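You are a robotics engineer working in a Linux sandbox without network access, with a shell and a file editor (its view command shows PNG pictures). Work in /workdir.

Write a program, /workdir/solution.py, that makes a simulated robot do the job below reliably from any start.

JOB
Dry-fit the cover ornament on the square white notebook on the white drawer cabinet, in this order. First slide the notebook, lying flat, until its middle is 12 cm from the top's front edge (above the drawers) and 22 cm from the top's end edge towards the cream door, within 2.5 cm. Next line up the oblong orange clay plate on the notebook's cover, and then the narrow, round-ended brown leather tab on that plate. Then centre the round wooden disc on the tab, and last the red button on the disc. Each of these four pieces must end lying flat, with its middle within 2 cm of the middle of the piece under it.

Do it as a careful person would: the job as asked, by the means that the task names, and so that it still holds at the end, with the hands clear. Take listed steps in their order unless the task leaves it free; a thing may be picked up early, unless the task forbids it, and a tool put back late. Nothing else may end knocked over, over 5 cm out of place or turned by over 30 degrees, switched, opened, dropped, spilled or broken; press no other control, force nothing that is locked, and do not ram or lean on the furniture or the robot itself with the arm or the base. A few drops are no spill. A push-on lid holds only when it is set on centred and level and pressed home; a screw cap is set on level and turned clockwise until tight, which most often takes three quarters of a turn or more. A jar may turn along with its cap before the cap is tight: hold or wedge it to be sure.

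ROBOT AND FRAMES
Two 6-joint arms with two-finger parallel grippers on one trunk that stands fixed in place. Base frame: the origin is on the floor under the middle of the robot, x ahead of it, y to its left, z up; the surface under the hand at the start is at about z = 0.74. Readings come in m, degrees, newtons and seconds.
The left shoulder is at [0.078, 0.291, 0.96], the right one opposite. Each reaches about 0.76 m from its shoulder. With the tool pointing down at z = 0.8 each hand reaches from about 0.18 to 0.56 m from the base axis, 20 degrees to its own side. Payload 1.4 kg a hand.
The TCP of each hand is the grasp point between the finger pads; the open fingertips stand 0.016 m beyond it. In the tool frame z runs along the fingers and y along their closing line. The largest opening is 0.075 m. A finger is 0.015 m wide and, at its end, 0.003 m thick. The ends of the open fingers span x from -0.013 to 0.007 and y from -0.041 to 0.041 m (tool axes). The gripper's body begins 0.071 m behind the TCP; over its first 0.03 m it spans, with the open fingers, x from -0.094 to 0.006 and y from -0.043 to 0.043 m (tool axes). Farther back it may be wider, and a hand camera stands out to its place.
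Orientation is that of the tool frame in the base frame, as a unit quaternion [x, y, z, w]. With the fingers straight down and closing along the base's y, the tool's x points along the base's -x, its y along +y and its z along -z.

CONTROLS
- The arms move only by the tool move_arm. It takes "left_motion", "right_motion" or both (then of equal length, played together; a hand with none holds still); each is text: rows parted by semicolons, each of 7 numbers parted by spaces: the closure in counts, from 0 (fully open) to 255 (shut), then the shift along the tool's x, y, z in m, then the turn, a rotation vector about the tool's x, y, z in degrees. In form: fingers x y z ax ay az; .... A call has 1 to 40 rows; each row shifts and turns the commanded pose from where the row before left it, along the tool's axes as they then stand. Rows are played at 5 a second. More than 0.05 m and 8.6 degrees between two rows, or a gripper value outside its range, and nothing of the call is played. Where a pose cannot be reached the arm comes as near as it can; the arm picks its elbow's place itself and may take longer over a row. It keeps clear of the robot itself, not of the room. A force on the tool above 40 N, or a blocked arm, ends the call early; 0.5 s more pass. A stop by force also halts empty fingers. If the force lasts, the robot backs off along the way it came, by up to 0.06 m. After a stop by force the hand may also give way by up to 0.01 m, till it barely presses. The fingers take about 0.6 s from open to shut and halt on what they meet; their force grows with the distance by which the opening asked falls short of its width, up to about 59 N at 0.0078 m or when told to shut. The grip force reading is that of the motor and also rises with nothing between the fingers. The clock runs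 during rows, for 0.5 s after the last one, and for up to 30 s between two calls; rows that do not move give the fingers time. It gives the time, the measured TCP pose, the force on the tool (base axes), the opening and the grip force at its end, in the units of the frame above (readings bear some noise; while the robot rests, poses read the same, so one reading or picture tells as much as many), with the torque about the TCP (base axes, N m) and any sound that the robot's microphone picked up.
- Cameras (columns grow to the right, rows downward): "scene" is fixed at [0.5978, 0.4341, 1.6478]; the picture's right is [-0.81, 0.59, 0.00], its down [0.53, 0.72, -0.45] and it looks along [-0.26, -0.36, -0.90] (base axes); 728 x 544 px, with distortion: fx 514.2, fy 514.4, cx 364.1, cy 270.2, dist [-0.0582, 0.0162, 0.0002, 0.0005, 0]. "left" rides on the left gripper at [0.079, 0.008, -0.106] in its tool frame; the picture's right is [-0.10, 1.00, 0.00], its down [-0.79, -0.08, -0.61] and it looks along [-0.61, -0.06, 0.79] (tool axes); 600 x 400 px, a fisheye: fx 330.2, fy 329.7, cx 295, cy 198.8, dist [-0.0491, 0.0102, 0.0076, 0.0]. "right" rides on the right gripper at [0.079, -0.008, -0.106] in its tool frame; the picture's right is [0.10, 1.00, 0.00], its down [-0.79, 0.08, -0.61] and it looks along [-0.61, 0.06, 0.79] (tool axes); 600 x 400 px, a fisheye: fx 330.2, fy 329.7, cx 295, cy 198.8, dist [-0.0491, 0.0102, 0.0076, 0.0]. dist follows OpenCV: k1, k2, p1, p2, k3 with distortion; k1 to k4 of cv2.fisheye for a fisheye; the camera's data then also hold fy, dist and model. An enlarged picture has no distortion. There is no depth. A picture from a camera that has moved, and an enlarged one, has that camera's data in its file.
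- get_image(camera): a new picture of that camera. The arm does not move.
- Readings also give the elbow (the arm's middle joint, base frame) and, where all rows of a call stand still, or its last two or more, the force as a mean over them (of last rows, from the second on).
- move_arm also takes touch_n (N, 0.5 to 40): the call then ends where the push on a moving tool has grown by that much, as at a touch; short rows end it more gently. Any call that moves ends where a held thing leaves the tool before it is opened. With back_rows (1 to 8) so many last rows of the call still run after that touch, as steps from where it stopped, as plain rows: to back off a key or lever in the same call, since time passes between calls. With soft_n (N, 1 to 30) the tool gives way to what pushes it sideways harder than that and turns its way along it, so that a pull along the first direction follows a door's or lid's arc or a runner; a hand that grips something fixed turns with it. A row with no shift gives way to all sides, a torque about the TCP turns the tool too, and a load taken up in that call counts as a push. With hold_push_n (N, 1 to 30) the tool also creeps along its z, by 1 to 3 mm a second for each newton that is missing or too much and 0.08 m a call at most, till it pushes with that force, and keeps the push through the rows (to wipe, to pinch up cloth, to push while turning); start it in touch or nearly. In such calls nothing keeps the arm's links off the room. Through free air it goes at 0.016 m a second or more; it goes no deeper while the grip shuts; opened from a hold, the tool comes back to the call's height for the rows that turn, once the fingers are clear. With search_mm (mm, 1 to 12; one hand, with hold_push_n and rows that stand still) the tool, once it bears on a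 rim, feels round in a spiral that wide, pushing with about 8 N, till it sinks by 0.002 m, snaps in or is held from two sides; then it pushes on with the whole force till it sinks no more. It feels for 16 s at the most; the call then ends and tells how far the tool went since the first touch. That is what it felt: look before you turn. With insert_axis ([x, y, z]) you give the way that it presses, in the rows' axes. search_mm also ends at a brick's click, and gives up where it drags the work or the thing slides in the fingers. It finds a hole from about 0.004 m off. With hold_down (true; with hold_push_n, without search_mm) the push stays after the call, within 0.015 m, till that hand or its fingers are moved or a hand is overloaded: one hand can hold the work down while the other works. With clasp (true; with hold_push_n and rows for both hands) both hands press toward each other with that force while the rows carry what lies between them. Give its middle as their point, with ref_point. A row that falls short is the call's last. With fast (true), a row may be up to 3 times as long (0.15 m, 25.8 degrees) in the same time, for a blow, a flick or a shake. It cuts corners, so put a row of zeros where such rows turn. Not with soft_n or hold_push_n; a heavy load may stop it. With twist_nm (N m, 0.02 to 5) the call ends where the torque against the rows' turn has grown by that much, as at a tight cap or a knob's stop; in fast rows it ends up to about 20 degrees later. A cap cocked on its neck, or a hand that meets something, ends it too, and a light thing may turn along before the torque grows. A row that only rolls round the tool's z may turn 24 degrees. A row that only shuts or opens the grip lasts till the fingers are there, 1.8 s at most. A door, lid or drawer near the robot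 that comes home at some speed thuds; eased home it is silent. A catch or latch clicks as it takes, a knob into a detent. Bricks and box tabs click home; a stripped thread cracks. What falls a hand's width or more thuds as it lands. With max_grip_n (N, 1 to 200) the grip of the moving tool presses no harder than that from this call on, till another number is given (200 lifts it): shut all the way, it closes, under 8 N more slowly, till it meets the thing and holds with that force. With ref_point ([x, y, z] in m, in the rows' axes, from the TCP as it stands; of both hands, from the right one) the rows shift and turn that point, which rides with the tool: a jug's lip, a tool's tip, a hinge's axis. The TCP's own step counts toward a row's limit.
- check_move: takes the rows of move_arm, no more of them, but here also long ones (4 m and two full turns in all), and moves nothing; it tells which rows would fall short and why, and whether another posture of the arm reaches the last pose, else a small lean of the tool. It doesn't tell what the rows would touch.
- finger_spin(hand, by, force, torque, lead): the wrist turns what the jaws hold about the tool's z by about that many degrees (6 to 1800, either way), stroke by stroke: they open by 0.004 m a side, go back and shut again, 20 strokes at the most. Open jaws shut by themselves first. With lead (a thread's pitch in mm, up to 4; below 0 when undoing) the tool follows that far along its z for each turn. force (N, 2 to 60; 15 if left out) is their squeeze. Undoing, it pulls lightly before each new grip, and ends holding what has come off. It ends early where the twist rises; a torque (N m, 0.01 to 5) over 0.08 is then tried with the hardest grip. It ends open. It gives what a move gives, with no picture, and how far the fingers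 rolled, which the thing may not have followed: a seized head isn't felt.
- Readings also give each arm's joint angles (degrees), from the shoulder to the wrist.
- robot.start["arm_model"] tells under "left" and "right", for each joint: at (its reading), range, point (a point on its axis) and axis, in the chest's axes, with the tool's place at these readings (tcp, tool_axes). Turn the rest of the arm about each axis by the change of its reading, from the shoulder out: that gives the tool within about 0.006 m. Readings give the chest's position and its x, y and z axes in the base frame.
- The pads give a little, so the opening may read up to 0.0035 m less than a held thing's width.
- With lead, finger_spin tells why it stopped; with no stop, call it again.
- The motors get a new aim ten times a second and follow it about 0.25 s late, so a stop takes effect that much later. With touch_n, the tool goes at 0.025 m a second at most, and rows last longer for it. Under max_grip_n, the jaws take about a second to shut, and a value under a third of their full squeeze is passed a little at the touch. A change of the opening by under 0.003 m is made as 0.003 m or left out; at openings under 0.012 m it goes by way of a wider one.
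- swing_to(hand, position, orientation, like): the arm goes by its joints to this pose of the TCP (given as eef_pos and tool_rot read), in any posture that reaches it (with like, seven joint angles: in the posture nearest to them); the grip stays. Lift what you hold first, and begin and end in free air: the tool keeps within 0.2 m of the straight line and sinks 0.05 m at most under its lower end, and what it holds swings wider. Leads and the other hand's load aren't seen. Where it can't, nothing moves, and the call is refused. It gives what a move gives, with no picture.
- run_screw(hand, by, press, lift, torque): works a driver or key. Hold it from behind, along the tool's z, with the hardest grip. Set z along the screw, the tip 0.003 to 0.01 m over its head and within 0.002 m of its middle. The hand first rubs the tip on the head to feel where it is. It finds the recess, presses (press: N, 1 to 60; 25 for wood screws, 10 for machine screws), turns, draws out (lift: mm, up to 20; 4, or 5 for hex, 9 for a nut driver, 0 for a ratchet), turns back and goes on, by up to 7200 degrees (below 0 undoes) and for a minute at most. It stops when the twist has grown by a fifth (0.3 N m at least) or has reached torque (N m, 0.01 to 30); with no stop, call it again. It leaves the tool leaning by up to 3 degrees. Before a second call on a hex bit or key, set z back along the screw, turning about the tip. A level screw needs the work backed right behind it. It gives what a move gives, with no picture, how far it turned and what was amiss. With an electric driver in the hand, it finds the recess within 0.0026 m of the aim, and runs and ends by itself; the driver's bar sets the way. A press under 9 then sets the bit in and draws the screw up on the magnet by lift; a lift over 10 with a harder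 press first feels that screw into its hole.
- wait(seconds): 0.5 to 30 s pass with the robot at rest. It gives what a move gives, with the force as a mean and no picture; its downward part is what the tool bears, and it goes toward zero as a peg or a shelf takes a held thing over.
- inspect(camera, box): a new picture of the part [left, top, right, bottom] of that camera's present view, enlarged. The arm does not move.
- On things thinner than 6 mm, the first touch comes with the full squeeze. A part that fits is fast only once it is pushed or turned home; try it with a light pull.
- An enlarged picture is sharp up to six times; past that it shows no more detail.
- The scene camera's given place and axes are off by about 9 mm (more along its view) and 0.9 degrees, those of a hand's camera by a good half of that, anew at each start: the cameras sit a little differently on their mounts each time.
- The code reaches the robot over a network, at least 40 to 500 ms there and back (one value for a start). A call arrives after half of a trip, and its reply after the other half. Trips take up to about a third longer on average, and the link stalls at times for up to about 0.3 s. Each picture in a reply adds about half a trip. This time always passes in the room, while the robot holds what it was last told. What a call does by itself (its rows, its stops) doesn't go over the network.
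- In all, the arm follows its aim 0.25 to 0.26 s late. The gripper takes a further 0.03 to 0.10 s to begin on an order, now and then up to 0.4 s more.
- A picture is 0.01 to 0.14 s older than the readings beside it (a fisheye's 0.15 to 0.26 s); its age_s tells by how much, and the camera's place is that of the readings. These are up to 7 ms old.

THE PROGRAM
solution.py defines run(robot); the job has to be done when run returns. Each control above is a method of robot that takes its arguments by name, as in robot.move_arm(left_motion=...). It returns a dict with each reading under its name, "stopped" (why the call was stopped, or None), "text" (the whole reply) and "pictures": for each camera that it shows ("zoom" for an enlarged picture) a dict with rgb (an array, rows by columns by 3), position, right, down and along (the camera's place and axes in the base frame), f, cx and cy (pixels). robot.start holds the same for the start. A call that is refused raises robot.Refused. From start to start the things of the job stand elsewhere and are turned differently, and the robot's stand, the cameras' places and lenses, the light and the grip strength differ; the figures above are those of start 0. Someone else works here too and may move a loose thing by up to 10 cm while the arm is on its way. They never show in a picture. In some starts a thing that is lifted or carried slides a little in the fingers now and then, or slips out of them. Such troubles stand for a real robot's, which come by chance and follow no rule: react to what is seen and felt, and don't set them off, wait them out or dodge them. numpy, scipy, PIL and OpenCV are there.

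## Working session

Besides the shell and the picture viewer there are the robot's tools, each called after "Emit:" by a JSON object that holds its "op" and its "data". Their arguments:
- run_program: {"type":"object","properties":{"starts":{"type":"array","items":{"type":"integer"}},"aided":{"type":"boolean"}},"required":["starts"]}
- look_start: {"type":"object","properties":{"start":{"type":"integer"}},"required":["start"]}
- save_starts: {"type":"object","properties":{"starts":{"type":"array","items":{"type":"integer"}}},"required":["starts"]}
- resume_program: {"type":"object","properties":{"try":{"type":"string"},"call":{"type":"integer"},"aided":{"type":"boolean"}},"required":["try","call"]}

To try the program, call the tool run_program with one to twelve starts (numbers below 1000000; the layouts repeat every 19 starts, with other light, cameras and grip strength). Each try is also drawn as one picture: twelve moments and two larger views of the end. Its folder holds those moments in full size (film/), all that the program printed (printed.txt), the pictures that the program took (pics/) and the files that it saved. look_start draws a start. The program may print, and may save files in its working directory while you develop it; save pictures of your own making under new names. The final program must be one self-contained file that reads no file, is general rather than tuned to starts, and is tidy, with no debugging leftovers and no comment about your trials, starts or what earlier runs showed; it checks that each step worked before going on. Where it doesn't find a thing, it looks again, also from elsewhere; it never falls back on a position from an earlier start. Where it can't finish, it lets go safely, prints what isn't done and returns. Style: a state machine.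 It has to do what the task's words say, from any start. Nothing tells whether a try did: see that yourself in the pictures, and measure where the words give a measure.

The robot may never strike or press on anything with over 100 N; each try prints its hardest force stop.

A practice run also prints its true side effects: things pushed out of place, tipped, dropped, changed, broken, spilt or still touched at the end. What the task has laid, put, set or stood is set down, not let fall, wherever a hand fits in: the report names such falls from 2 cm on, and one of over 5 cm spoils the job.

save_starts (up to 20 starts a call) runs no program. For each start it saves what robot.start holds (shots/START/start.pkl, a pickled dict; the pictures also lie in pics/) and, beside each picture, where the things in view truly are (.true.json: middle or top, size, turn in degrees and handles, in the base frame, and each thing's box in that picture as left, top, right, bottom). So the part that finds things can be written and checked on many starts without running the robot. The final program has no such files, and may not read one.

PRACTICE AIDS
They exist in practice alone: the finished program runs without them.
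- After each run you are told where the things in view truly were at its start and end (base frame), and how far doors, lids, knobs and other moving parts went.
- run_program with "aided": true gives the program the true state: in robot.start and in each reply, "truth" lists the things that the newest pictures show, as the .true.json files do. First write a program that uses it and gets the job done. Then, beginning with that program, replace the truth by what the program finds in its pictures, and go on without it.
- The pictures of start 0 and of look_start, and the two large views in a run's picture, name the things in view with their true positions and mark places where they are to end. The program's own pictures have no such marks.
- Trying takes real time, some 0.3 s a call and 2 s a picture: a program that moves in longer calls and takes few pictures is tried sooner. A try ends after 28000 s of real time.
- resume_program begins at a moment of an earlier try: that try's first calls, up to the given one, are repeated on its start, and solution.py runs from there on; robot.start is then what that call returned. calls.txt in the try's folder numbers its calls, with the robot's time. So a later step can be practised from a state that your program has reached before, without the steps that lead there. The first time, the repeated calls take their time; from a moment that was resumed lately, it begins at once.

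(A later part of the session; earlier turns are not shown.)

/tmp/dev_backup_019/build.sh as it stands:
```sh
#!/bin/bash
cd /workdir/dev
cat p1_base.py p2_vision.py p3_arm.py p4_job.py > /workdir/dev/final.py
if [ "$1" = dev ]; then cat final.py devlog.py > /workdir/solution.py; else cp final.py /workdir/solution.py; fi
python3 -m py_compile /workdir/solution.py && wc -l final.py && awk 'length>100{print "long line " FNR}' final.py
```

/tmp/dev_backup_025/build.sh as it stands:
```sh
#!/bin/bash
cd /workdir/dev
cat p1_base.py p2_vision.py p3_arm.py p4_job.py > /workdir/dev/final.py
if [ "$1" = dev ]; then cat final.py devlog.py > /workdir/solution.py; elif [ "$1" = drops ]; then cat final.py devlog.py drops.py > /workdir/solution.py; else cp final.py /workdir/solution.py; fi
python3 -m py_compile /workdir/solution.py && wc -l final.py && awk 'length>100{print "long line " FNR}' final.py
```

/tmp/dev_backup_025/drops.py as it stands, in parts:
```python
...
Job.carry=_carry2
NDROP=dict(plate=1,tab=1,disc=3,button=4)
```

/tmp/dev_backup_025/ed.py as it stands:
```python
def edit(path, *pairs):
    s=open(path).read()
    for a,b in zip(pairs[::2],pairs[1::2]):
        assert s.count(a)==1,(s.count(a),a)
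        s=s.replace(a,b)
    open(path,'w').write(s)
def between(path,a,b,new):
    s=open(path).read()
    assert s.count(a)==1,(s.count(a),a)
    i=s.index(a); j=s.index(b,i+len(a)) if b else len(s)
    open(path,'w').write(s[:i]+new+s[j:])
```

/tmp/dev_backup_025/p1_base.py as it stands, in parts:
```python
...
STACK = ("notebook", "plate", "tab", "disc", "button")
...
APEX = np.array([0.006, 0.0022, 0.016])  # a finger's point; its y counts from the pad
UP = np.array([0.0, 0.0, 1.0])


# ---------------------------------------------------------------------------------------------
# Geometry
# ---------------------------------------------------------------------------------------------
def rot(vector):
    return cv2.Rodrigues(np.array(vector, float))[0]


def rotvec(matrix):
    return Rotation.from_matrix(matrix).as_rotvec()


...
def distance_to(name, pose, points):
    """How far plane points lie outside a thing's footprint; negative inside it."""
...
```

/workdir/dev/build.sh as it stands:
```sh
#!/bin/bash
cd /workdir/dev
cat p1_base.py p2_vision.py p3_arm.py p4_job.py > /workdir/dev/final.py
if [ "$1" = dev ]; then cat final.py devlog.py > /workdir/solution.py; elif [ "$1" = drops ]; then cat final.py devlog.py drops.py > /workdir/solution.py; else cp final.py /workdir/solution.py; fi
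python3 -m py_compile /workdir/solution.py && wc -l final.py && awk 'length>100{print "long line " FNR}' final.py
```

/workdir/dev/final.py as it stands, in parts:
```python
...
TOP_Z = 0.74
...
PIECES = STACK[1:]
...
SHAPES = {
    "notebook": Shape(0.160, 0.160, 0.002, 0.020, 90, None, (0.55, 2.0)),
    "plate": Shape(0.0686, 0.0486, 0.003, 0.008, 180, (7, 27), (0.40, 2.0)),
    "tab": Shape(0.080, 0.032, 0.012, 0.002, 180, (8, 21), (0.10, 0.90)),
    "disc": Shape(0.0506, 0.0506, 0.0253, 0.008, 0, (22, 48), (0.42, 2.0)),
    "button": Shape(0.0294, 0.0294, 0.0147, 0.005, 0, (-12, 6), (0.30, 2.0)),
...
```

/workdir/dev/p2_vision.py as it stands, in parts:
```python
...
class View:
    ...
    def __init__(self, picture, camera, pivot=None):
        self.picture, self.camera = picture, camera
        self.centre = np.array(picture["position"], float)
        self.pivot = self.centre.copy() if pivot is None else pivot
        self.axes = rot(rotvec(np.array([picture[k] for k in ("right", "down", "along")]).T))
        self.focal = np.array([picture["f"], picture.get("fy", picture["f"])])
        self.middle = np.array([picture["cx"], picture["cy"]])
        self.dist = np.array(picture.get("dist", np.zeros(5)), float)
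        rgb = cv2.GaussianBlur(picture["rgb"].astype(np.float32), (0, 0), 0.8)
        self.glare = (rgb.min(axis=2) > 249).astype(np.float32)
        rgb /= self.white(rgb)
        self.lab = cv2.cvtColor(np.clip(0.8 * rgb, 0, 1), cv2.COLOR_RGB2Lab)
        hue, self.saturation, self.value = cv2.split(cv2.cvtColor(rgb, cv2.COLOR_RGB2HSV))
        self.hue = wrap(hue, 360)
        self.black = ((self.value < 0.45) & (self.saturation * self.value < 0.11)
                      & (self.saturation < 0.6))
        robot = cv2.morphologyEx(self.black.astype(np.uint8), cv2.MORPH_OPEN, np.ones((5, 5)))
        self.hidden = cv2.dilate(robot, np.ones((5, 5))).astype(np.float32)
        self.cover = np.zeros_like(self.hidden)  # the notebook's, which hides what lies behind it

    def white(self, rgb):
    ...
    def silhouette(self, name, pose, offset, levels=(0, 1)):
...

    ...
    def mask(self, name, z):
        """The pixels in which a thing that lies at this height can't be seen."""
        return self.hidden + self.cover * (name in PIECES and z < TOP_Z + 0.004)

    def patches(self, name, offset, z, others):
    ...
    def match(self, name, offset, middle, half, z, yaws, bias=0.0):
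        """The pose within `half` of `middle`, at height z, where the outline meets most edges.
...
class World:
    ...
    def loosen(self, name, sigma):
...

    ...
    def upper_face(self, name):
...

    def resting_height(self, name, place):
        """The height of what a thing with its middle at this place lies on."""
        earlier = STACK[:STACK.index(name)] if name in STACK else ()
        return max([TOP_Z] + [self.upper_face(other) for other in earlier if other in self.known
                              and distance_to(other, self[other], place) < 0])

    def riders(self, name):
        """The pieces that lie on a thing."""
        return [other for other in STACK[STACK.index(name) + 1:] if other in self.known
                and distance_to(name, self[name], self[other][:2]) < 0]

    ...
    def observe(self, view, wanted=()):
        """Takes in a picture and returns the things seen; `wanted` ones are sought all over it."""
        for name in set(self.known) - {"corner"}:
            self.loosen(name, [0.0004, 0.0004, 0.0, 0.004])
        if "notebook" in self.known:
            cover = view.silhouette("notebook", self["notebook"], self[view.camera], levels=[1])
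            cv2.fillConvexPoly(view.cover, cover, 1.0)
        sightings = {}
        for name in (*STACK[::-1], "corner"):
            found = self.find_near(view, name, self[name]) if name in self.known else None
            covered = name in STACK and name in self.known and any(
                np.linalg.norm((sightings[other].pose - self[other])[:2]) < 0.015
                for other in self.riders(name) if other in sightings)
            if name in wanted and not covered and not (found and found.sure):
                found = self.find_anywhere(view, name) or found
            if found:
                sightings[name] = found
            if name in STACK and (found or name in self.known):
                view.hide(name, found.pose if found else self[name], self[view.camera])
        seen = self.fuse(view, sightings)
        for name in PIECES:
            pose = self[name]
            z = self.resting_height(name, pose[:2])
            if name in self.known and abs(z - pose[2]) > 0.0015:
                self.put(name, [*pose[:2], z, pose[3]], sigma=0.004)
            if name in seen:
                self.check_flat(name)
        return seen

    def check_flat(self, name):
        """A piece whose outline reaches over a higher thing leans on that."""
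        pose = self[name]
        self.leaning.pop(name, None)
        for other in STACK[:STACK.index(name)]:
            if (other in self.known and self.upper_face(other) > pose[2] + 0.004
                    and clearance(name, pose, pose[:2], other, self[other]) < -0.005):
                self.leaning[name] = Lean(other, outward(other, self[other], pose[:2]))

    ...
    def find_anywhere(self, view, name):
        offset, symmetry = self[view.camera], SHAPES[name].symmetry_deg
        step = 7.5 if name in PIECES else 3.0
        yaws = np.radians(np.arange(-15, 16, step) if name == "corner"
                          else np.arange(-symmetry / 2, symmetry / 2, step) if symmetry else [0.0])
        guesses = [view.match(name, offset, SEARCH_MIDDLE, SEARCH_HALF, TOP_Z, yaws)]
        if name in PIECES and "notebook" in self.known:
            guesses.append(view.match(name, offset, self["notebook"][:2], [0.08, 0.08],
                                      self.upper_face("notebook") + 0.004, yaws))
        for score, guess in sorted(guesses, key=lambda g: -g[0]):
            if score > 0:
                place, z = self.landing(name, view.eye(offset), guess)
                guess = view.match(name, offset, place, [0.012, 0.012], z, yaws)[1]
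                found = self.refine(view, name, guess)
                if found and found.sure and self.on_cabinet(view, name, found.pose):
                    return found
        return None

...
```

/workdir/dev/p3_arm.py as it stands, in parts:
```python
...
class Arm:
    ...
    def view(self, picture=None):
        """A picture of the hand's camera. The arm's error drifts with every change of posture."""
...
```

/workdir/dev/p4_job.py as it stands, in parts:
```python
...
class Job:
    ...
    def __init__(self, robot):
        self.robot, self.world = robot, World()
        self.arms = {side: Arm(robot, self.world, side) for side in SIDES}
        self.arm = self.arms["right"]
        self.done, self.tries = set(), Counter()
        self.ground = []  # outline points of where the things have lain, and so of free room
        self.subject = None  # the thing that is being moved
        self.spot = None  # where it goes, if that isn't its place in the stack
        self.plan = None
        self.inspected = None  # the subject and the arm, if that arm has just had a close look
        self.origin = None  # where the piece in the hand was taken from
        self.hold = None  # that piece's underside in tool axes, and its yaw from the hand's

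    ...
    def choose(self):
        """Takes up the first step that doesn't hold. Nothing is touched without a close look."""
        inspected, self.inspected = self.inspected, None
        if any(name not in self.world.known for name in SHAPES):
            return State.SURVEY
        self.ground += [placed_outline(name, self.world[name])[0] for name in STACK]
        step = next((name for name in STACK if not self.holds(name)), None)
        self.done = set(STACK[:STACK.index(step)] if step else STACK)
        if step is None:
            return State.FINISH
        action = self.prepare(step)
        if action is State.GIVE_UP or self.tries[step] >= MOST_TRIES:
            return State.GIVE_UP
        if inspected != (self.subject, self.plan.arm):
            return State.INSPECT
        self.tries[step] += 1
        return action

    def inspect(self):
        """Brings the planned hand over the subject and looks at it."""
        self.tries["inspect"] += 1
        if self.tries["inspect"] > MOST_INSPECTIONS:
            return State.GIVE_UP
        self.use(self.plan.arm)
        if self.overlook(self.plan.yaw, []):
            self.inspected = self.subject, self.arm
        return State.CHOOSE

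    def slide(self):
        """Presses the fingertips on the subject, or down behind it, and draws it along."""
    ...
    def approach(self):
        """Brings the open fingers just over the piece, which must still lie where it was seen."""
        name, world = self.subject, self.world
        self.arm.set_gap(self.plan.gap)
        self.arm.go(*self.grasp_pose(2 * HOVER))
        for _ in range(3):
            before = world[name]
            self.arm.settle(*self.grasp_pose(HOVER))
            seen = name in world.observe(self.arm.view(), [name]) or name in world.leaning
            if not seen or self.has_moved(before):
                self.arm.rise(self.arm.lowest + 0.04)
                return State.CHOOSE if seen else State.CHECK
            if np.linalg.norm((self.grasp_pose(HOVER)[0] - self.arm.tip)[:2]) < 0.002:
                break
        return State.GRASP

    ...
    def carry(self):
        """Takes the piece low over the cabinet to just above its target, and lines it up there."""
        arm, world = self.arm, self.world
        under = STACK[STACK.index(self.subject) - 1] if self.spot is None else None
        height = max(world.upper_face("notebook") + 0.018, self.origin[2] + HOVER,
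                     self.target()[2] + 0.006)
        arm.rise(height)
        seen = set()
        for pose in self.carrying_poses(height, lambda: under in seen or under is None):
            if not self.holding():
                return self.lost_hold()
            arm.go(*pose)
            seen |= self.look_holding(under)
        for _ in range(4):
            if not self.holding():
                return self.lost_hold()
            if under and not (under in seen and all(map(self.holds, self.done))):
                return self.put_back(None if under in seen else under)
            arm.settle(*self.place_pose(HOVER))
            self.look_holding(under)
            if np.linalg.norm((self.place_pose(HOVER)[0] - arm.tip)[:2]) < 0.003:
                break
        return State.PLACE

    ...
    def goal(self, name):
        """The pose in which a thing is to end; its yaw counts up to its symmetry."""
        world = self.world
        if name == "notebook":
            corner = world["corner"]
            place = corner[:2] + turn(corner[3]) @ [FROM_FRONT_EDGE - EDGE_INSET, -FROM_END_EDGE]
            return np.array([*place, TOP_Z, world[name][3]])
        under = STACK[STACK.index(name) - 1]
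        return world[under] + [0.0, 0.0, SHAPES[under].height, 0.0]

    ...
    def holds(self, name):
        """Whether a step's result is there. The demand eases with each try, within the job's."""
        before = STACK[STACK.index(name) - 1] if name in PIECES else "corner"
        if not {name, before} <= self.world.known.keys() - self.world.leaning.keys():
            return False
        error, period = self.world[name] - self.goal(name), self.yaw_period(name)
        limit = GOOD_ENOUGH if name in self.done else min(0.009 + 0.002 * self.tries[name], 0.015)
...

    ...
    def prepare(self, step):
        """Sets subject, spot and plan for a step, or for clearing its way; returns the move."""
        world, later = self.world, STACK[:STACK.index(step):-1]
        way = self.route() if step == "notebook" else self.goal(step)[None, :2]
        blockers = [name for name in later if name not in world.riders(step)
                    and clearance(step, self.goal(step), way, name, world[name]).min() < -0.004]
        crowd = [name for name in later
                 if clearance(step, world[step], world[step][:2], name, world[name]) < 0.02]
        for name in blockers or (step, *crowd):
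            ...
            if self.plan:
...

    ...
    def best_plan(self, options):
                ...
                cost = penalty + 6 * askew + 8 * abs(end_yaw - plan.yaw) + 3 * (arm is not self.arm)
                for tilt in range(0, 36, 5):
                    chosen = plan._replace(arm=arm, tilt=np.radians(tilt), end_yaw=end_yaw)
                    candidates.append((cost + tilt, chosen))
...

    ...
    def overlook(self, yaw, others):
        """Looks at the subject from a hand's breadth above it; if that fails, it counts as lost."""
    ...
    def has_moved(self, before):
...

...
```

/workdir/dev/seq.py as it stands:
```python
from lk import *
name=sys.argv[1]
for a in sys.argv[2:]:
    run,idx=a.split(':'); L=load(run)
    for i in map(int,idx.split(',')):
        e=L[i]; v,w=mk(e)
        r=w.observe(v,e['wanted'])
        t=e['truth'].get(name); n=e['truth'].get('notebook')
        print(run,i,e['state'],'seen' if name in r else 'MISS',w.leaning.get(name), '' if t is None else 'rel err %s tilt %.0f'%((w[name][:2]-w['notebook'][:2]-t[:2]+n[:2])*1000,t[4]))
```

```bash
cd /workdir/dev; python3 why.py plate 025_start7:13,15,16,17,19,20
```

```text
025_start7 13 inspect
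   guess-prior [ 6. -8.] in sight 41 of 70 marks 20 good 17 REJ hue [11.5 15.7 21.2] val [63.  89.7 94. ]
   guess-prior [4.4 2.5] in sight 33 of 70 marks 23 good 20 REJ hue [14.6 15.8 28.9] val [87.7 90.6 97.7]
   guess-prior [-17.1  -6.7] in sight 63 of 70 marks 27 good 23 REJ hue [14.6 15.8 60. ] val [ 87.8  90.9 101.3]
025_start7 15 check
   guess-prior [-40.   0.] in sight 52 of 70 marks 15 good 10 REJ hue [11.8 17.7 19.2] val [76.  96.1 97.6]
   guess-prior [-37.4  -0.7] in sight 51 of 70 marks 50 good 50 ok hue [12.1 17.7 19. ] val [67.5 96.1 97.2]
025_start7 16 inspect
   guess-prior [-8.  4.] in sight 46 of 70 marks 46 good 46 ok hue [ 16.5  18.7 162.1] val [ 93.4  96.6 104.3]
   guess-prior [-8.7  3.1] in sight 46 of 70 marks 46 good 46 ok hue [ 16.5  18.7 162. ] val [ 93.3  96.6 104.3]
   guess-prior [-9.3  3.8] in sight 46 of 70 marks 46 good 46 ok hue [ 16.5  18.7 162. ] val [ 93.3  96.6 104.3]
025_start7 17 inspect
   guess-prior [-8.  2.] in sight 46 of 70 marks 46 good 46 ok hue [14.4 16.8 18.6] val [ 94.2  98.6 105.1]
   guess-prior [-9.  3.] in sight 46 of 70 marks 46 good 46 ok hue [14.4 16.8 18.6] val [ 94.2  98.6 105.2]
025_start7 19 inspect
   guess-prior [-8.  2.] in sight 47 of 70 marks 47 good 47 ok hue [ 17.   18.9 158.8] val [ 93.9  96.6 104. ]
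025_start7 20 inspect
   guess-prior [-8.  2.] in sight 46 of 70 marks 46 good 46 ok hue [ 16.2  18.3 140.2] val [ 91.1  94.6 105.1]
   guess-prior [-8.4  2.4] in sight 46 of 70 marks 46 good 46 ok hue [ 16.2  18.3 140.2] val [ 91.1  94.6 105.1]
```

View /tmp/m0.png

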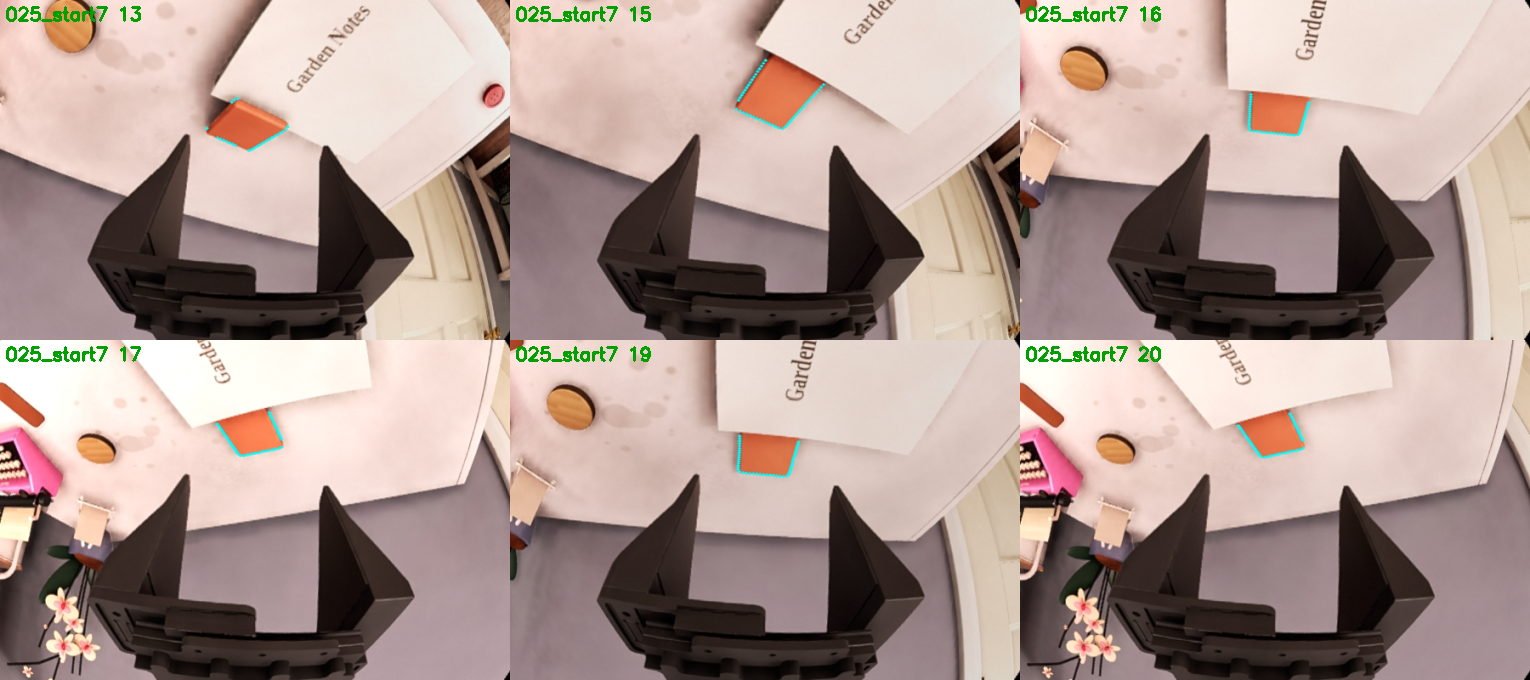

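```bash
cd /workdir/dev; ./build.sh drops
```

```text
1500 final.py
```

Emit:
{"op": "run_program", "data": {"starts": [7,8], "aided": true}}

```text
start 7: the program ran to its end; ended at 1200 s after 629 calls; force stops 0; side effects: none; picture: runs/026_start7/film.png
truly, at the start (base frame, m): notebook middle [0.484, 0.071, 0.75], turned 90.0 degrees; side cabinet top top [0.512, -0.15, 0.74], turned -90.0 degrees; polymer clay slab middle [0.373, -0.117, 0.744], turned 180.0 degrees; stiff leather tab middle [0.361, -0.248, 0.741], turned 180.0 degrees; wooden magnet blank middle [0.476, -0.214, 0.744], turned 62.0 degrees; coat button middle [0.343, 0.171, 0.742], turned -163.0 degrees; typewriter a key middle [0.408, -0.317, 0.772], slid to -0.0 (shut 0.0, open 0.003); typewriter z key middle [0.389, -0.323, 0.766], slid to -0.0 (shut 0.0, open 0.003); typewriter q key middle [0.423, -0.317, 0.778], slid to -0.0 (shut 0.0, open 0.003); typewriter s key middle [0.403, -0.329, 0.772], slid to -0.0 (shut 0.0, open 0.003); typewriter w key middle [0.419, -0.328, 0.778], slid to -0.0 (shut 0.0, open 0.003); typewriter x key middle [0.385, -0.335, 0.766], slid to -0.0 (shut 0.0, open 0.003); typewriter d key middle [0.398, -0.341, 0.772], slid to -0.0 (shut 0.0, open 0.003); typewriter e key middle [0.414, -0.34, 0.778], slid to -0.0 (shut 0.0, open 0.003); typewriter c key middle [0.38, -0.347, 0.766], slid to -0.0 (shut 0.0, open 0.003); typewriter space bar middle [0.363, -0.354, 0.762], slid to -0.0 (shut 0.0, open 0.003)
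truly, at the end (base frame, m): notebook middle [0.415, 0.009, 0.75], turned 86.0 degrees; side cabinet top top [0.512, -0.15, 0.74], turned -90.0 degrees; polymer clay slab middle [0.41, 0.009, 0.764], turned 176.0 degrees; stiff leather tab middle [0.409, 0.012, 0.769], turned 176.0 degrees; wooden magnet blank middle [0.413, 0.01, 0.774], turned 81.0 degrees; coat button middle [0.417, 0.053, 0.762], turned 179.0 degrees; typewriter space bar middle [0.363, -0.354, 0.762], slid to -0.0 (shut 0.0, open 0.003); typewriter c key middle [0.38, -0.347, 0.766], slid to -0.0 (shut 0.0, open 0.003); typewriter v key middle [0.375, -0.359, 0.766], slid to -0.0 (shut 0.0, open 0.003); typewriter x key middle [0.385, -0.335, 0.766], slid to -0.0 (shut 0.0, open 0.003); typewriter b key middle [0.37, -0.371, 0.766], slid to -0.0 (shut 0.0, open 0.003); typewriter z key middle [0.389, -0.323, 0.766], slid to -0.0 (shut 0.0, open 0.003); typewriter f key middle [0.393, -0.353, 0.772], slid to -0.0 (shut 0.0, open 0.003); typewriter g key middle [0.388, -0.364, 0.772], slid to -0.0 (shut 0.0, open 0.003); typewriter n key middle [0.365, -0.383, 0.766], slid to -0.0 (shut 0.0, open 0.003); typewriter d key middle [0.398, -0.341, 0.772], slid to -0.0 (shut 0.0, open 0.003)
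truly, parts that move: typewriter a key slides from 0 (shut) to 3 (open) mm: -0 at the start, -0 to -0 on the way, -0 at the end; typewriter z key slides from 0 (shut) to 3 (open) mm: -0 at the start, -0 to -0 on the way, -0 at the end; typewriter q key slides from 0 (shut) to 3 (open) mm: -0 at the start, -0 to -0 on the way, -0 at the end; typewriter s key slides from 0 (shut) to 3 (open) mm: -0 at the start, -0 to -0 on the way, -0 at the end; typewriter w key slides from 0 (shut) to 3 (open) mm: -0 at the start, -0 to -0 on the way, -0 at the end; typewriter x key slides from 0 (shut) to 3 (open) mm: -0 at the start, -0 to -0 on the way, -0 at the end; typewriter d key slides from 0 (shut) to 3 (open) mm: -0 at the start, -0 to -0 on the way, -0 at the end; typewriter e key slides from 0 (shut) to 3 (open) mm: -0 at the start, -0 to -0 on the way, -0 at the end
drop plate [ 88. -28.]
stopped: stopped in row 4 (right hand): the held thing left the tool; the commanded pose 
drop tab [ -1. -27.]
stopped: stopped in row 10 (right hand): the held thing left the tool; the commanded pose
drop disc [ -0. -21.]
drop disc [ 19. -32.]
drop disc [ -1. -86.]
drop button [ 2. 42.]
Not done: button not in place. Not found: button.
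sur sli:not sli:not app:pla sli:pla app:pla pla app:tab app:tab pla app:dis app:dis app:dis pla app:dis sli:dis app:dis pla app:but app:but sur sur sur sur sur sur giv | calls 629 looks 88

start 8: the program ran to its end; ended at 1450 s after 719 calls; force stops 0; side effects: none; picture: runs/026_start8/film.png
truly, at the start (base frame, m): notebook middle [0.53, 0.09, 0.75], turned 180.0 degrees; side cabinet top top [0.512, -0.15, 0.74], turned -90.0 degrees; polymer clay slab middle [0.403, -0.151, 0.744], turned 180.0 degrees; stiff leather tab middle [0.448, -0.209, 0.741], turned 180.0 degrees; wooden magnet blank middle [0.556, -0.04, 0.744], turned 159.0 degrees; coat button middle [0.406, 0.212, 0.742], turned 71.0 degrees; typewriter q key middle [0.423, -0.317, 0.778], slid to -0.0 (shut 0.0, open 0.003); typewriter a key middle [0.408, -0.317, 0.772], slid to -0.0 (shut 0.0, open 0.003); typewriter z key middle [0.389, -0.323, 0.766], slid to -0.0 (shut 0.0, open 0.003); typewriter w key middle [0.419, -0.328, 0.778], slid to -0.0 (shut 0.0, open 0.003); typewriter s key middle [0.403, -0.329, 0.772], slid to -0.0 (shut 0.0, open 0.003); typewriter x key middle [0.385, -0.335, 0.766], slid to -0.0 (shut 0.0, open 0.003); typewriter e key middle [0.414, -0.34, 0.778], slid to -0.0 (shut 0.0, open 0.003); typewriter d key middle [0.398, -0.341, 0.772], slid to -0.0 (shut 0.0, open 0.003); typewriter r key middle [0.409, -0.352, 0.778], slid to -0.0 (shut 0.0, open 0.003); typewriter c key middle [0.38, -0.347, 0.766], slid to -0.0 (shut 0.0, open 0.003)
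truly, at the end (base frame, m): notebook middle [0.415, 0.009, 0.75], turned 176.0 degrees; side cabinet top top [0.512, -0.15, 0.74], turned -90.0 degrees; polymer clay slab middle [0.406, 0.013, 0.764], turned 171.0 degrees; stiff leather tab middle [0.406, 0.008, 0.769], turned 175.0 degrees; wooden magnet blank middle [0.408, 0.012, 0.774], turned -87.0 degrees; coat button middle [0.422, 0.055, 0.762], turned 74.0 degrees; typewriter space bar middle [0.363, -0.354, 0.762], slid to -0.0 (shut 0.0, open 0.003); typewriter c key middle [0.38, -0.347, 0.766], slid to -0.0 (shut 0.0, open 0.003); typewriter x key middle [0.385, -0.335, 0.766], slid to -0.0 (shut 0.0, open 0.003); typewriter v key middle [0.375, -0.359, 0.766], slid to -0.0 (shut 0.0, open 0.003); typewriter z key middle [0.389, -0.323, 0.766], slid to -0.0 (shut 0.0, open 0.003); typewriter f key middle [0.393, -0.353, 0.772], slid to -0.0 (shut 0.0, open 0.003); typewriter d key middle [0.398, -0.341, 0.772], slid to -0.0 (shut 0.0, open 0.003); typewriter b key middle [0.37, -0.371, 0.766], slid to -0.0 (shut 0.0, open 0.003); typewriter g key middle [0.388, -0.364, 0.772], slid to -0.0 (shut 0.0, open 0.003); typewriter s key middle [0.403, -0.329, 0.772], slid to -0.0 (shut 0.0, open 0.003)
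truly, parts that move: typewriter q key slides from 0 (shut) to 3 (open) mm: -0 at the start, -0 to -0 on the way, -0 at the end; typewriter a key slides from 0 (shut) to 3 (open) mm: -0 at the start, -0 to -0 on the way, -0 at the end; typewriter z key slides from 0 (shut) to 3 (open) mm: -0 at the start, -0 to -0 on the way, -0 at the end; typewriter w key slides from 0 (shut) to 3 (open) mm: -0 at the start, -0 to -0 on the way, -0 at the end; typewriter s key slides from 0 (shut) to 3 (open) mm: -0 at the start, -0 to -0 on the way, -0 at the end; typewriter x key slides from 0 (shut) to 3 (open) mm: -0 at the start, -0 to -0 on the way, -0 at the end; typewriter e key slides from 0 (shut) to 3 (open) mm: -0 at the start, -0 to -0 on the way, -0 at the end; typewriter d key slides from 0 (shut) to 3 (open) mm: -0 at the start, -0 to -0 on the way, -0 at the end
stopped: stopped in row 10 (right hand): the held thing left the tool; the commanded pose
drop plate [ -2. -88.]
stopped: stopped in row 16 (right hand): the held thing left the tool; the commanded pose
drop tab [ -1. -34.]
stopped: stopped in row 3 (right hand): the held thing left the tool; the commanded pose 
drop disc [  2. -20.]
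drop disc [ 89. -18.]
drop disc [ 20. -31.]
drop button [ 2. 42.]
Not done: button not in place.
sur sli:not sli:not app:pla app:pla app:pla pla app:tab sli:tab app:tab pla app:dis app:dis pla app:dis sli:dis app:dis app:dis pla app:dis pla app:but app:but app:but app:but app:but app:but app:but app:but app:but giv | calls 719 looks 100
```

```bash
cd /workdir/dev; awk '/^DROP button/{p=1} p' ../runs/026_start7/dev.txt | cut -c1-200 | grep -vE 'settle<|go<travel' | head -40; echo; awk '/^DROP button/{p=1} p' ../runs/026_start8/dev.txt | cut -c1-200 | grep -vE 'settle<|go<travel' | head -40
```

```text
DROP button [ 1.7 41.7]
     mv 527 l nudge<rise<lost_hold tip [411.2  49.4 822.9] lag [-1.1  2.2 -7.8] [0.6 0.7 0.1] gap 0.0 F [0.4, -0.2, -2.3]
STATE check button spot None left tilt 5 yaw -30->-40 gap 43 off [0. 0.] 
     mv 528 l set_gap<overlook<check tip [411.8  49.2 825.8] lag [-0.5  2.  -4.9] [0.6 0.7 0.1] gap 74.7 F [1.4, -0.8, -1.3]
  LOOK 63 call 531 left 0.3s not95[-3,-3,-0d] pla26[-3,-5,-0d] tab27[-3,-4,1d] dis60[-3,-4] but36[-2,-5] cor28[-0,-3,-0d] | drop [] missed [] off [-2.2 -1.4 -1.2] [ 4.1 -0.9  1.2] 
STATE choose button spot None left tilt 5 yaw -30->-40 gap 43 off [0. 0.] 
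STATE inspect button spot None right tilt 10 yaw 75->41 gap 40 off [-1.4  0.4] 
  LOOK 64 call 537 right 0.4s not73[-3,-3,-0d] pla30[-4,-4,-0d] tab24[-3,-4,1d] dis50[-3,-4] but26[-3,-3] cor45[-0,-3,-0d] | drop [] missed [] off [ 0.2 -4.9 -2.5] [-0.4 -0.3  2.2] 
STATE choose button spot None right tilt 10 yaw 75->41 gap 40 off [-1.4  0.4] 
STATE approach button spot None right tilt 15 yaw 90->41 gap 42 off [ 0.5 -0. ] true [ 2. 44. 20.] tilt 0
     mv 538 r set_gap<approach tip [406.9  -1.  854.7] lag [ 1.5 -1.2  2.4] [ 0.3 -0.3 -0.2] gap 42.2 F [-2.8, -4.2, -0.7]
     mv 539 r go<approach tip [416.   46.5 815.2] lag [ 1.6 -3.2  4.4] [ 0.1 -0.5 -0.8] gap 42.2 F [-4.3, -4.5, 0.4]
  LOOK 65 call 543 right 0.7s not42[-4,-3,-0d] pla22[-4,-4,-0d] tab22[-3,-4,0d] dis50[-4,-4] cor39[-0,-3,-0d] | drop [] missed ['button'] off [ 0.4 -5.  -3.6] [-0.4 -0.6  2.2] 
     mv 544 r nudge<rise<approach tip [412.4  47.7 834. ] lag [ 0.8 -3.6 -8.5] [-0.7  0.2 -0.2] gap 42.2 F [-0.8, -1.8, -1.6]
STATE check button spot None right tilt 15 yaw 90->41 gap 42 off [ 0.5 -0. ] 
     mv 545 r set_gap<overlook<check tip [412.8  48.4 837.6] lag [ 1.2 -3.  -4.9] [-0.6  0.1 -0.3] gap 75.1 F [-1.9, -1.7, -1.4]
  LOOK 66 call 550 right 0.6s not60[-4,-3,-0d] pla32[-4,-4,-0d] tab24[-3,-4,0d] dis50[-3,-5] cor39[-1,-4,-0d] | drop [] missed ['button'] off [-1.8 -2.9 -2.8] [-0.2 -0.5  2.4] 
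  LOOK 67 call 553 right 0.8s not78[-3,-3,-0d] pla29[-4,-3,-0d] dis50[-4,-5] cor50[-0,-4,-0d] | drop ['tab'] missed ['button', 'tab'] off [-0.6 -5.3 -3.1] [-0.5 -0.5  2.3] 
STATE choose button spot None right tilt 15 yaw 90->41 gap 42 off [ 0.5 -0. ] 
STATE survey button spot None right tilt 15 yaw 90->41 gap 42 off [ 0.5 -0. ] 
  LOOK 68 call 556 right 0.6s not91[-3,-3,-0d] pla24[-4,-3,-0d] tab22[-3,-5,0d] dis59[-4,-4] | drop [] missed ['button'] off [-2.1 -3.3 -1.7] [ 0.3 -0.4  2.7] 
  LOOK 69 call 560 left 0.7s not51[-4,-3,-0d] dis22[-4,-4] but36*[-4,-4] cor38[-1,-4,-0d] | drop [] missed [] off [-2.4 -1.  -3.2] [ 4.5 -0.2  1.1] 
STATE choose button spot None right tilt 15 yaw 90->41 gap 42 off [ 0.5 -0. ] 
STATE inspect button spot None right tilt 15 yaw 90->41 gap 41 off [ 1. -0.] 
  LOOK 70 call 565 right 0.7s not59[-4,-3,-0d] pla27[-4,-3,0d] tab22[-3,-5,-0d] dis48[-4,-4] cor42[-1,-4,-0d] | drop [] missed ['button'] off [-0.6 -4.3 -2.3] [-0.4 -0.7  2.2] 
  LOOK 71 call 568 right 0.7s not79[-4,-3,-0d] pla29[-4,-3,0d] tab24[-3,-5,-0d] dis49[-4,-4] cor49[-1,-4,-0d] | drop [] missed ['button'] off [-0.6 -4.7 -3.1] [-0.6 -0.5  2.4] 
STATE choose button spot None right tilt 15 yaw 90->41 gap 41 off [ 1. -0.] 
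STATE survey button spot None right tilt 15 yaw 90->41 gap 41 off [ 1. -0.] 
  LOOK 72 call 571 right 0.6s not90[-3,-3,-0d] tab20[-3,-5,-1d] dis59[-4,-4] | drop ['plate'] missed ['button'] off [-1.8 -2.8 -1.8] [ 0.3 -0.6  2.9] 
  LOOK 73 call 575 left 0.5s not54[-4,-4,-0d] dis22[-4,-4] but36*[-4,-4] cor38[-1,-4,0d] | drop [] missed [] off [-2.7 -0.5 -3.1] [ 4.4 -0.1  1.2] 
STATE choose button spot None right tilt 15 yaw 90->41 gap 41 off [ 1. -0.] 
STATE inspect button spot None right tilt 15 yaw 90->41 gap 41 off [ 1. -0.] 
  LOOK 74 call 580 right 0.7s not59[-4,-3,-0d] tab23[-3,-5,-2d] dis48[-4,-4] cor39[-1,-4,0d] | drop [] missed ['button'] off [-0.4 -3.3 -2.2] [-0.5 -0.7  2.5] 
  LOOK 75 call 583 right 0.6s not76[-3,-3,-0d] pla29[-4,-3,0d] tab25[-3,-6,-2d] dis49[-4,-4] cor49[-1,-4,0d] | drop [] missed ['button'] off [-0.6 -4.6 -3.1] [-0.7 -0.5  2.5] 
STATE choose button spot None right tilt 15 yaw 90->41 gap 41 off [ 1. -0.] 
STATE survey button spot None right tilt 15 yaw 90->41 gap 41 off [ 1. -0.] 
  LOOK 76 call 586 right 0.8s not90[-3,-3,-0d] tab21[-3,-5,-2d] dis59[-4,-4] | drop ['plate'] missed ['button'] off [-1.8 -3.  -1.1] [ 0.3 -0.1  2.6] 
  LOOK 77 call 590 left 0.5s not54[-4,-3,-0d] dis23[-4,-4] but36*[-4,-4] cor38[-1,-4,0d] | drop [] missed [] off [-2.6 -0.1 -3.3] [ 4.3 -0.1  1.2] 
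STATE choose button spot None right tilt 15 yaw 90->41 gap 41 off [ 1. -0.] 
STATE inspect button spot None right tilt 15 yaw 90->41 gap 41 off [ 1. -0.] 

DROP button [ 1.7 42.2]
     mv 567 l nudge<rise<lost_hold tip [412.8  53.7 819.4] lag [ -1.7   3.7 -11.8] [1.  1.1 0.1] gap 0.0 F [2.7, -2.1, -2.1]
STATE check button spot None left tilt 0 yaw -45->-40 gap 43 off [0. 0.] 
     mv 568 l set_gap<overlook<check tip [413.4  52.7 822. ] lag [-1.1  2.8 -9.2] [0.8 0.9 0.2] gap 74.6 F [3.7, -2.5, 0.5]
  LOOK 70 call 571 left 0.4s not75[-4,-0,-0d] pla23[-4,-2,-0d] tab24[-3,-1,-1d] dis51[-4,-1] but36[-3,-2] cor25[-2,-2,0d] | drop [] missed [] off [-1.7  2.6 -2.5] [ 2.1  2.6 -1.7] 
STATE choose button spot None left tilt 0 yaw -45->-40 gap 43 off [0. 0.] 
STATE inspect button spot None right tilt 15 yaw 75->42 gap 41 off [-1.   0.3] 
  LOOK 71 call 577 right 0.3s not58[-4,-0,-0d] pla26[-3,-1,-0d] dis50[-4,-1] but26[-4,-1] cor43[-2,-2,0d] | drop [] missed [] off [-0.4 -8.  -3.3] [-1.3  0.8  0.3] 
STATE choose button spot None right tilt 15 yaw 75->42 gap 41 off [-1.   0.3] 
STATE approach button spot None right tilt 15 yaw 75->42 gap 41 off [-1.   0.3] true [ 7. 46. 20.] tilt 0
     mv 578 r set_gap<approach tip [407.3   4.7 852.5] lag [3.  2.8 1.4] [-0.2 -0.6 -0.1] gap 41.9 F [-1.9, -1.3, 1.0]
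     mv 579 r go<approach tip [419.3  57.6 794. ] lag [2.2 2.8 1.3] [ 0.2 -0.2  0.2] gap 41.9 F [-5.6, -4.8, 1.9]
  LOOK 72 call 583 right 0.7s not36[-4,-0,0d] tab18[-4,-1,-0d] dis39[-4,-1] cor33[-2,-2,0d] | drop [] missed ['button'] off [ 0. -8. -4.] [-1.3  0.9  0.5] 
     mv 584 r nudge<rise<approach tip [414.4  52.2 811.2] lag [ -0.6   1.9 -13.1] [-0.7  0.8  0.3] gap 41.9 F [-2.3, -2.3, -1.9]
STATE check button spot None right tilt 15 yaw 75->42 gap 41 off [-1.   0.3] 
     mv 585 r set_gap<overlook<check tip [415.2  52.3 813.9] lag [  0.1   2.  -10.4] [-0.8  0.7  0.2] gap 74.9 F [0.0, -1.6, -1.2]
  LOOK 73 call 590 right 0.7s not65[-4,-1,0d] pla23[-4,-1,-0d] tab25[-4,-2,0d] dis51[-4,-2] cor41[-2,-2,0d] | drop [] missed ['button'] off [-1.8 -6.7 -3.6] [-1.2  1.   0.6] 
  LOOK 74 call 593 right 0.3s not72[-4,-1,-0d] pla22[-4,-1,0d] dis50[-5,-2] but28[-4,-1] cor37[-2,-2,0d] | drop [] missed ['tab'] off [-0.3 -8.7 -4.1] [-1.3  0.8  0.4] 
STATE choose button spot None right tilt 15 yaw 75->42 gap 41 off [-1.   0.3] 
STATE inspect button spot None right tilt 15 yaw 75->42 gap 41 off [-1.   0.3] 
  LOOK 75 call 596 right 0.6s not63[-4,-1,-0d] pla25[-4,-1,-0d] dis52[-4,-2] but26[-4,-0] cor41[-2,-2,0d] | drop [] missed [] off [-1.7 -7.1 -3.4] [-1.2  0.9  0.6] 
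STATE choose button spot None right tilt 15 yaw 75->42 gap 41 off [-1.   0.3] 
STATE approach button spot None right tilt 15 yaw 75->42 gap 41 off [-1.   0.3] true [ 7. 46. 20.] tilt 0
     mv 597 r set_gap<approach tip [403.7   9.5 853.1] lag [0.6 4.9 0.8] [-0.3 -0.5  0. ] gap 41.9 F [-2.8, -1.8, -0.6]
     mv 598 r go<approach tip [420.3  59.2 794.4] lag [3.2 4.3 1.7] [ 0.2 -0.1  0.3] gap 41.9 F [-4.8, -5.5, 0.5]
  LOOK 76 call 604 right 0.6s not35[-4,-1,0d] tab19[-4,-2,0d] dis40[-5,-2] cor33[-2,-2,0d] | drop [] missed ['button'] off [-1.1 -8.4 -4.9] [-1.3  0.9  0.5] 
     mv 605 r nudge<rise<approach tip [418.6  53.3 810.5] lag [ -1.3   3.1 -12.5] [-0.8  1.   0.2] gap 41.9 F [-5.2, -5.2, -1.4]
STATE check button spot None right tilt 15 yaw 75->42 gap 41 off [-1.   0.3] 
     mv 606 r set_gap<overlook<check tip [419.   54.3 812.5] lag [ -0.9   4.1 -10.5] [-0.7  0.7  0.2] gap 74.9 F [2.2, 0.7, -1.0]
  LOOK 77 call 611 right 0.6s not65[-4,-1,0d] pla22[-4,-1,-0d] dis52[-5,-2] but26[-4,-1] cor40[-2,-2,0d] | drop [] missed ['tab'] off [-1.9 -7.1 -3.8] [-1.2  0.9  0.7] 
STATE choose button spot None right tilt 15 yaw 75->42 gap 41 off [-1.   0.3] 
STATE inspect button spot None right tilt 15 yaw 75->42 gap 41 off [-1.   0.3] 
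  LOOK 78 call 614 right 0.3s not66[-4,-1,0d] pla25[-4,-2,-0d] dis50[-5,-3] but26[-4,-1] cor40[-2,-3,0d] | drop [] missed [] off [-2.2 -7.3 -3.7] [-1.2  0.9  0.7] 
STATE choose button spot None right tilt 15 yaw 75->42 gap 41 off [-1.   0.3] 
STATE approach button spot None right tilt 15 yaw 75->42 gap 42 off [-0.5  0.1] true [ 7. 46. 20.] tilt 0
     mv 615 r set_gap<approach tip [404.1   8.2 849.9] lag [ 0.4  5.7 -1.9] [-0.3 -0.2 -0.1] gap 42.3 F [-0.5, -0.4, 0.7]
     mv 616 r go<approach tip [418.5  57.8 793.9] lag [1.3 3.3 1.1] [ 0.1 -0.   0.3] gap 42.3 F [-4.6, -5.3, -0.4]
  LOOK 79 call 622 right 0.7s not38[-4,-1,0d] tab19[-4,-2,0d] dis40[-5,-3] cor34[-2,-3,0d] | drop [] missed ['button'] off [-1.3 -8.6 -4.2] [-1.3  0.8  0.6] 
     mv 623 r nudge<rise<approach tip [416.6  51.4 809.6] lag [ -0.4   2.5 -13.7] [-0.9  0.9  0.3] gap 42.3 F [-0.8, 0.5, -1.9]
STATE check button spot None right tilt 15 yaw 75->42 gap 42 off [-0.5  0.1] 
```

```bash
cd /workdir/dev; python3 - <<'E'
from ed import *
edit('p2_vision.py',
'''        self.cover = np.zeros_like(self.hidden)  # the notebook's, which hides what lies behind it
''','''        self.faces = {}  # the things' upper faces: their heights and their outlines in pixels
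''',
'''        """The pixels in which a thing that lies at this height can't be seen."""
        return self.hidden + self.cover * (name in PIECES and z < TOP_Z + 0.004)
''','''        """The pixels in which a thing at this height can't be seen, also behind higher things."""
        mask = self.hidden.copy()
        for other, (height, face) in self.faces.items():
            if name in PIECES and other != name and height > z + SHAPES[name].height + 0.002:
                cv2.fillConvexPoly(mask, face, 1.0)
        return mask
''',
'''        for name in set(self.known) - {"corner"}:
            self.loosen(name, [0.0004, 0.0004, 0.0, 0.004])
        if "notebook" in self.known:
            cover = view.silhouette("notebook", self["notebook"], self[view.camera], levels=[1])
            cv2.fillConvexPoly(view.cover, cover, 1.0)
''','''        for name in set(self.known) - {"corner"}:
            self.loosen(name, [0.0004, 0.0004, 0.0, 0.004])
            face = view.silhouette(name, self[name], self[view.camera], levels=[1])
            view.faces[name] = self.upper_face(name), face
''',
'''            guesses.append(view.match(name, offset, self["notebook"][:2], [0.08, 0.08],
                                      self.upper_face("notebook") + 0.004, yaws))
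''','''            highest = max(self.upper_face(other) for other in self.known if other != name)
            guesses += [view.match(name, offset, self["notebook"][:2], [0.08, 0.08], z, yaws)
                        for z in {self.upper_face("notebook"), highest}]
''')
edit('p4_job.py',
'''        self.origin = None  # where''','''        self.blind = []  # the places, arms and yaws of plans from which the subject didn't show
        self.origin = None  # where''',
'''        if self.overlook(self.plan.yaw, []):
            self.inspected = self.subject, self.arm
''','''        if self.overlook(self.plan.yaw, []):
            self.inspected = self.subject, self.arm
        else:
            self.blind.append((self.world[self.subject][:2], self.arm, self.plan.yaw))
''',
'''            if not seen or self.has_moved(before):
''','''            if not seen:
                self.blind.append((before[:2], self.arm, self.plan.yaw))
            if not seen or self.has_moved(before):
''',
'''                for tilt in range(0, 36, 5):
''','''                cost += 20 * sum(arm is tried and abs(plan.yaw - yaw) < 0.6 and
                                 np.linalg.norm(pose[:2] - place) < 0.02
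                                 for place, tried, yaw in self.blind)
                for tilt in range(0, 36, 5):
''')
E
./build.sh dev; python3 seq.py button 026_start7:63,64,65,66,67,68,70,71 026_start8:71,72,73,74,76; timeout 560 python3 bench.py 019 020; diff <(sort /tmp/notes_before.txt) <(sort /tmp/notes.txt)
```

```text
1512 final.py
026_start7 63 check seen None rel err [ 0.9 -1.7] tilt 0
026_start7 64 inspect seen None rel err [ 0.2 -0.4] tilt 0
026_start7 65 approach seen None rel err [0.  0.3] tilt 0
026_start7 66 check seen None rel err [ 0.2 -0. ] tilt 0
026_start7 67 check seen None rel err [0.2 0.1] tilt 0
026_start7 68 survey MISS None rel err [ 0.1 -0.1] tilt 0
026_start7 70 inspect seen None rel err [-0.1  0.1] tilt 0
026_start7 71 inspect seen None rel err [0.2 0.1] tilt 0
026_start8 71 inspect seen None rel err [-0.2 -0.3] tilt 0
026_start8 72 approach seen None rel err [-0.1  0.3] tilt 0
026_start8 73 check seen None rel err [-0.2  0.1] tilt 0
026_start8 74 check seen None rel err [0.1 0.1] tilt 0
026_start8 76 approach seen None rel err [-0.   0.5] tilt 0
WRONG 1, drop not 11, drop pla 1, drop tab 12, held but ok 18, held dis ok 18, held pla MISS 1, held pla ok 20, held tab MISS 9, held tab ok 12, miss pla 8, miss tab 9, reset 1, seen but 157, seen cor 111, seen dis 208, seen not 254, seen pla 162, seen tab 159, sure 745
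019_start17:0 wrong button 26
22a23
> 019_start17:36 miss plate check
31d31
< 019_start18:35 drop plate
41a42,43
> 020_start19:28 miss plate check
> 020_start19:36 miss plate finish
```

```bash
cd /workdir/dev; python3 - <<'E'
from ed import *
edit('p2_vision.py',
'''            if name in PIECES and other != name and height > z + SHAPES[name].height + 0.002:
''','''            if other in earlier(name) and height > z + SHAPES[name].height + 0.002:
''',
'''            highest = max(self.upper_face(other) for other in self.known if other != name)
''','''            highest = max(self.upper_face(other) for other in earlier(name) if other in self.known)
''',
'''        earlier = STACK[:STACK.index(name)] if name in STACK else ()
        return max([TOP_Z] + [self.upper_face(other) for other in earlier if other in self.known
                              and distance_to(other, self[other], place) < 0])
''','''        return max([TOP_Z] + [self.upper_face(other) for other in earlier(name)
                              if other in self.known and distance_to(other, self[other], place) < 0])
''',
'''        for other in STACK[:STACK.index(name)]:
''','''        for other in earlier(name):
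''',
'''        return [other for other in STACK[STACK.index(name) + 1:] if other in self.known
''','''        return [other for other in later(name) if other in self.known
''')
edit('p1_base.py',
'''UP = np.array([0.0, 0.0, 1.0])

''','''UP = np.array([0.0, 0.0, 1.0])


def earlier(name):
    """The things that are to lie under this one, from the lowest up."""
    return STACK[:STACK.index(name)] if name in STACK else ()


def later(name):
    """The things that are to lie on this one, from the highest down."""
    return STACK[:STACK.index(name):-1]

''')
edit('p4_job.py',
'''        self.done = set(STACK[:STACK.index(step)] if step else STACK)''','''        self.done = set(earlier(step) if step else STACK)''',
'''        under = STACK[STACK.index(self.subject) - 1] if self.spot is None else None''','''        under = earlier(self.subject)[-1] if self.spot is None else None''',
'''        under = STACK[STACK.index(name) - 1]
''','''        under = earlier(name)[-1]
''',
'''        before = STACK[STACK.index(name) - 1] if name in PIECES else "corner"''','''        before = earlier(name)[-1] if name in PIECES else "corner"''',
'''        world, later = self.world, STACK[:STACK.index(step):-1]
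''','''        world = self.world
''',
'''        blockers = [name for name in later if''','''        blockers = [name for name in later(step) if''',
'''        crowd = [name for name in later
''','''        crowd = [name for name in later(step)
''')
E
./build.sh drops; timeout 560 python3 bench.py 019 020; diff <(sort /tmp/notes_before.txt) <(sort /tmp/notes.txt)
```

```text
1521 final.py
long line 446
WRONG 1, drop not 11, drop pla 2, drop tab 12, held but ok 18, held dis ok 18, held pla MISS 1, held pla ok 20, held tab MISS 9, held tab ok 12, miss pla 5, miss tab 9, reset 1, seen but 157, seen cor 111, seen dis 208, seen not 254, seen pla 168, seen tab 160, sure 748
019_start17:0 wrong button 26
```

```bash
cd /workdir/dev; python3 - <<'E'
from ed import *
edit('p2_vision.py',
'''        return max([TOP_Z] + [self.upper_face(other) for other in earlier(name)
                              if other in self.known and distance_to(other, self[other], place) < 0])
''','''        return max([TOP_Z] + [self.upper_face(other) for other in earlier(name) if
                              other in self.known and distance_to(other, self[other], place) < 0])
''')
edit('drops.py','NDROP=dict(plate=1,tab=1,disc=3,button=4)','NDROP=dict(plate=0,tab=1,disc=1,button=5)')
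E
./build.sh drops
```

```text
1521 final.py
```

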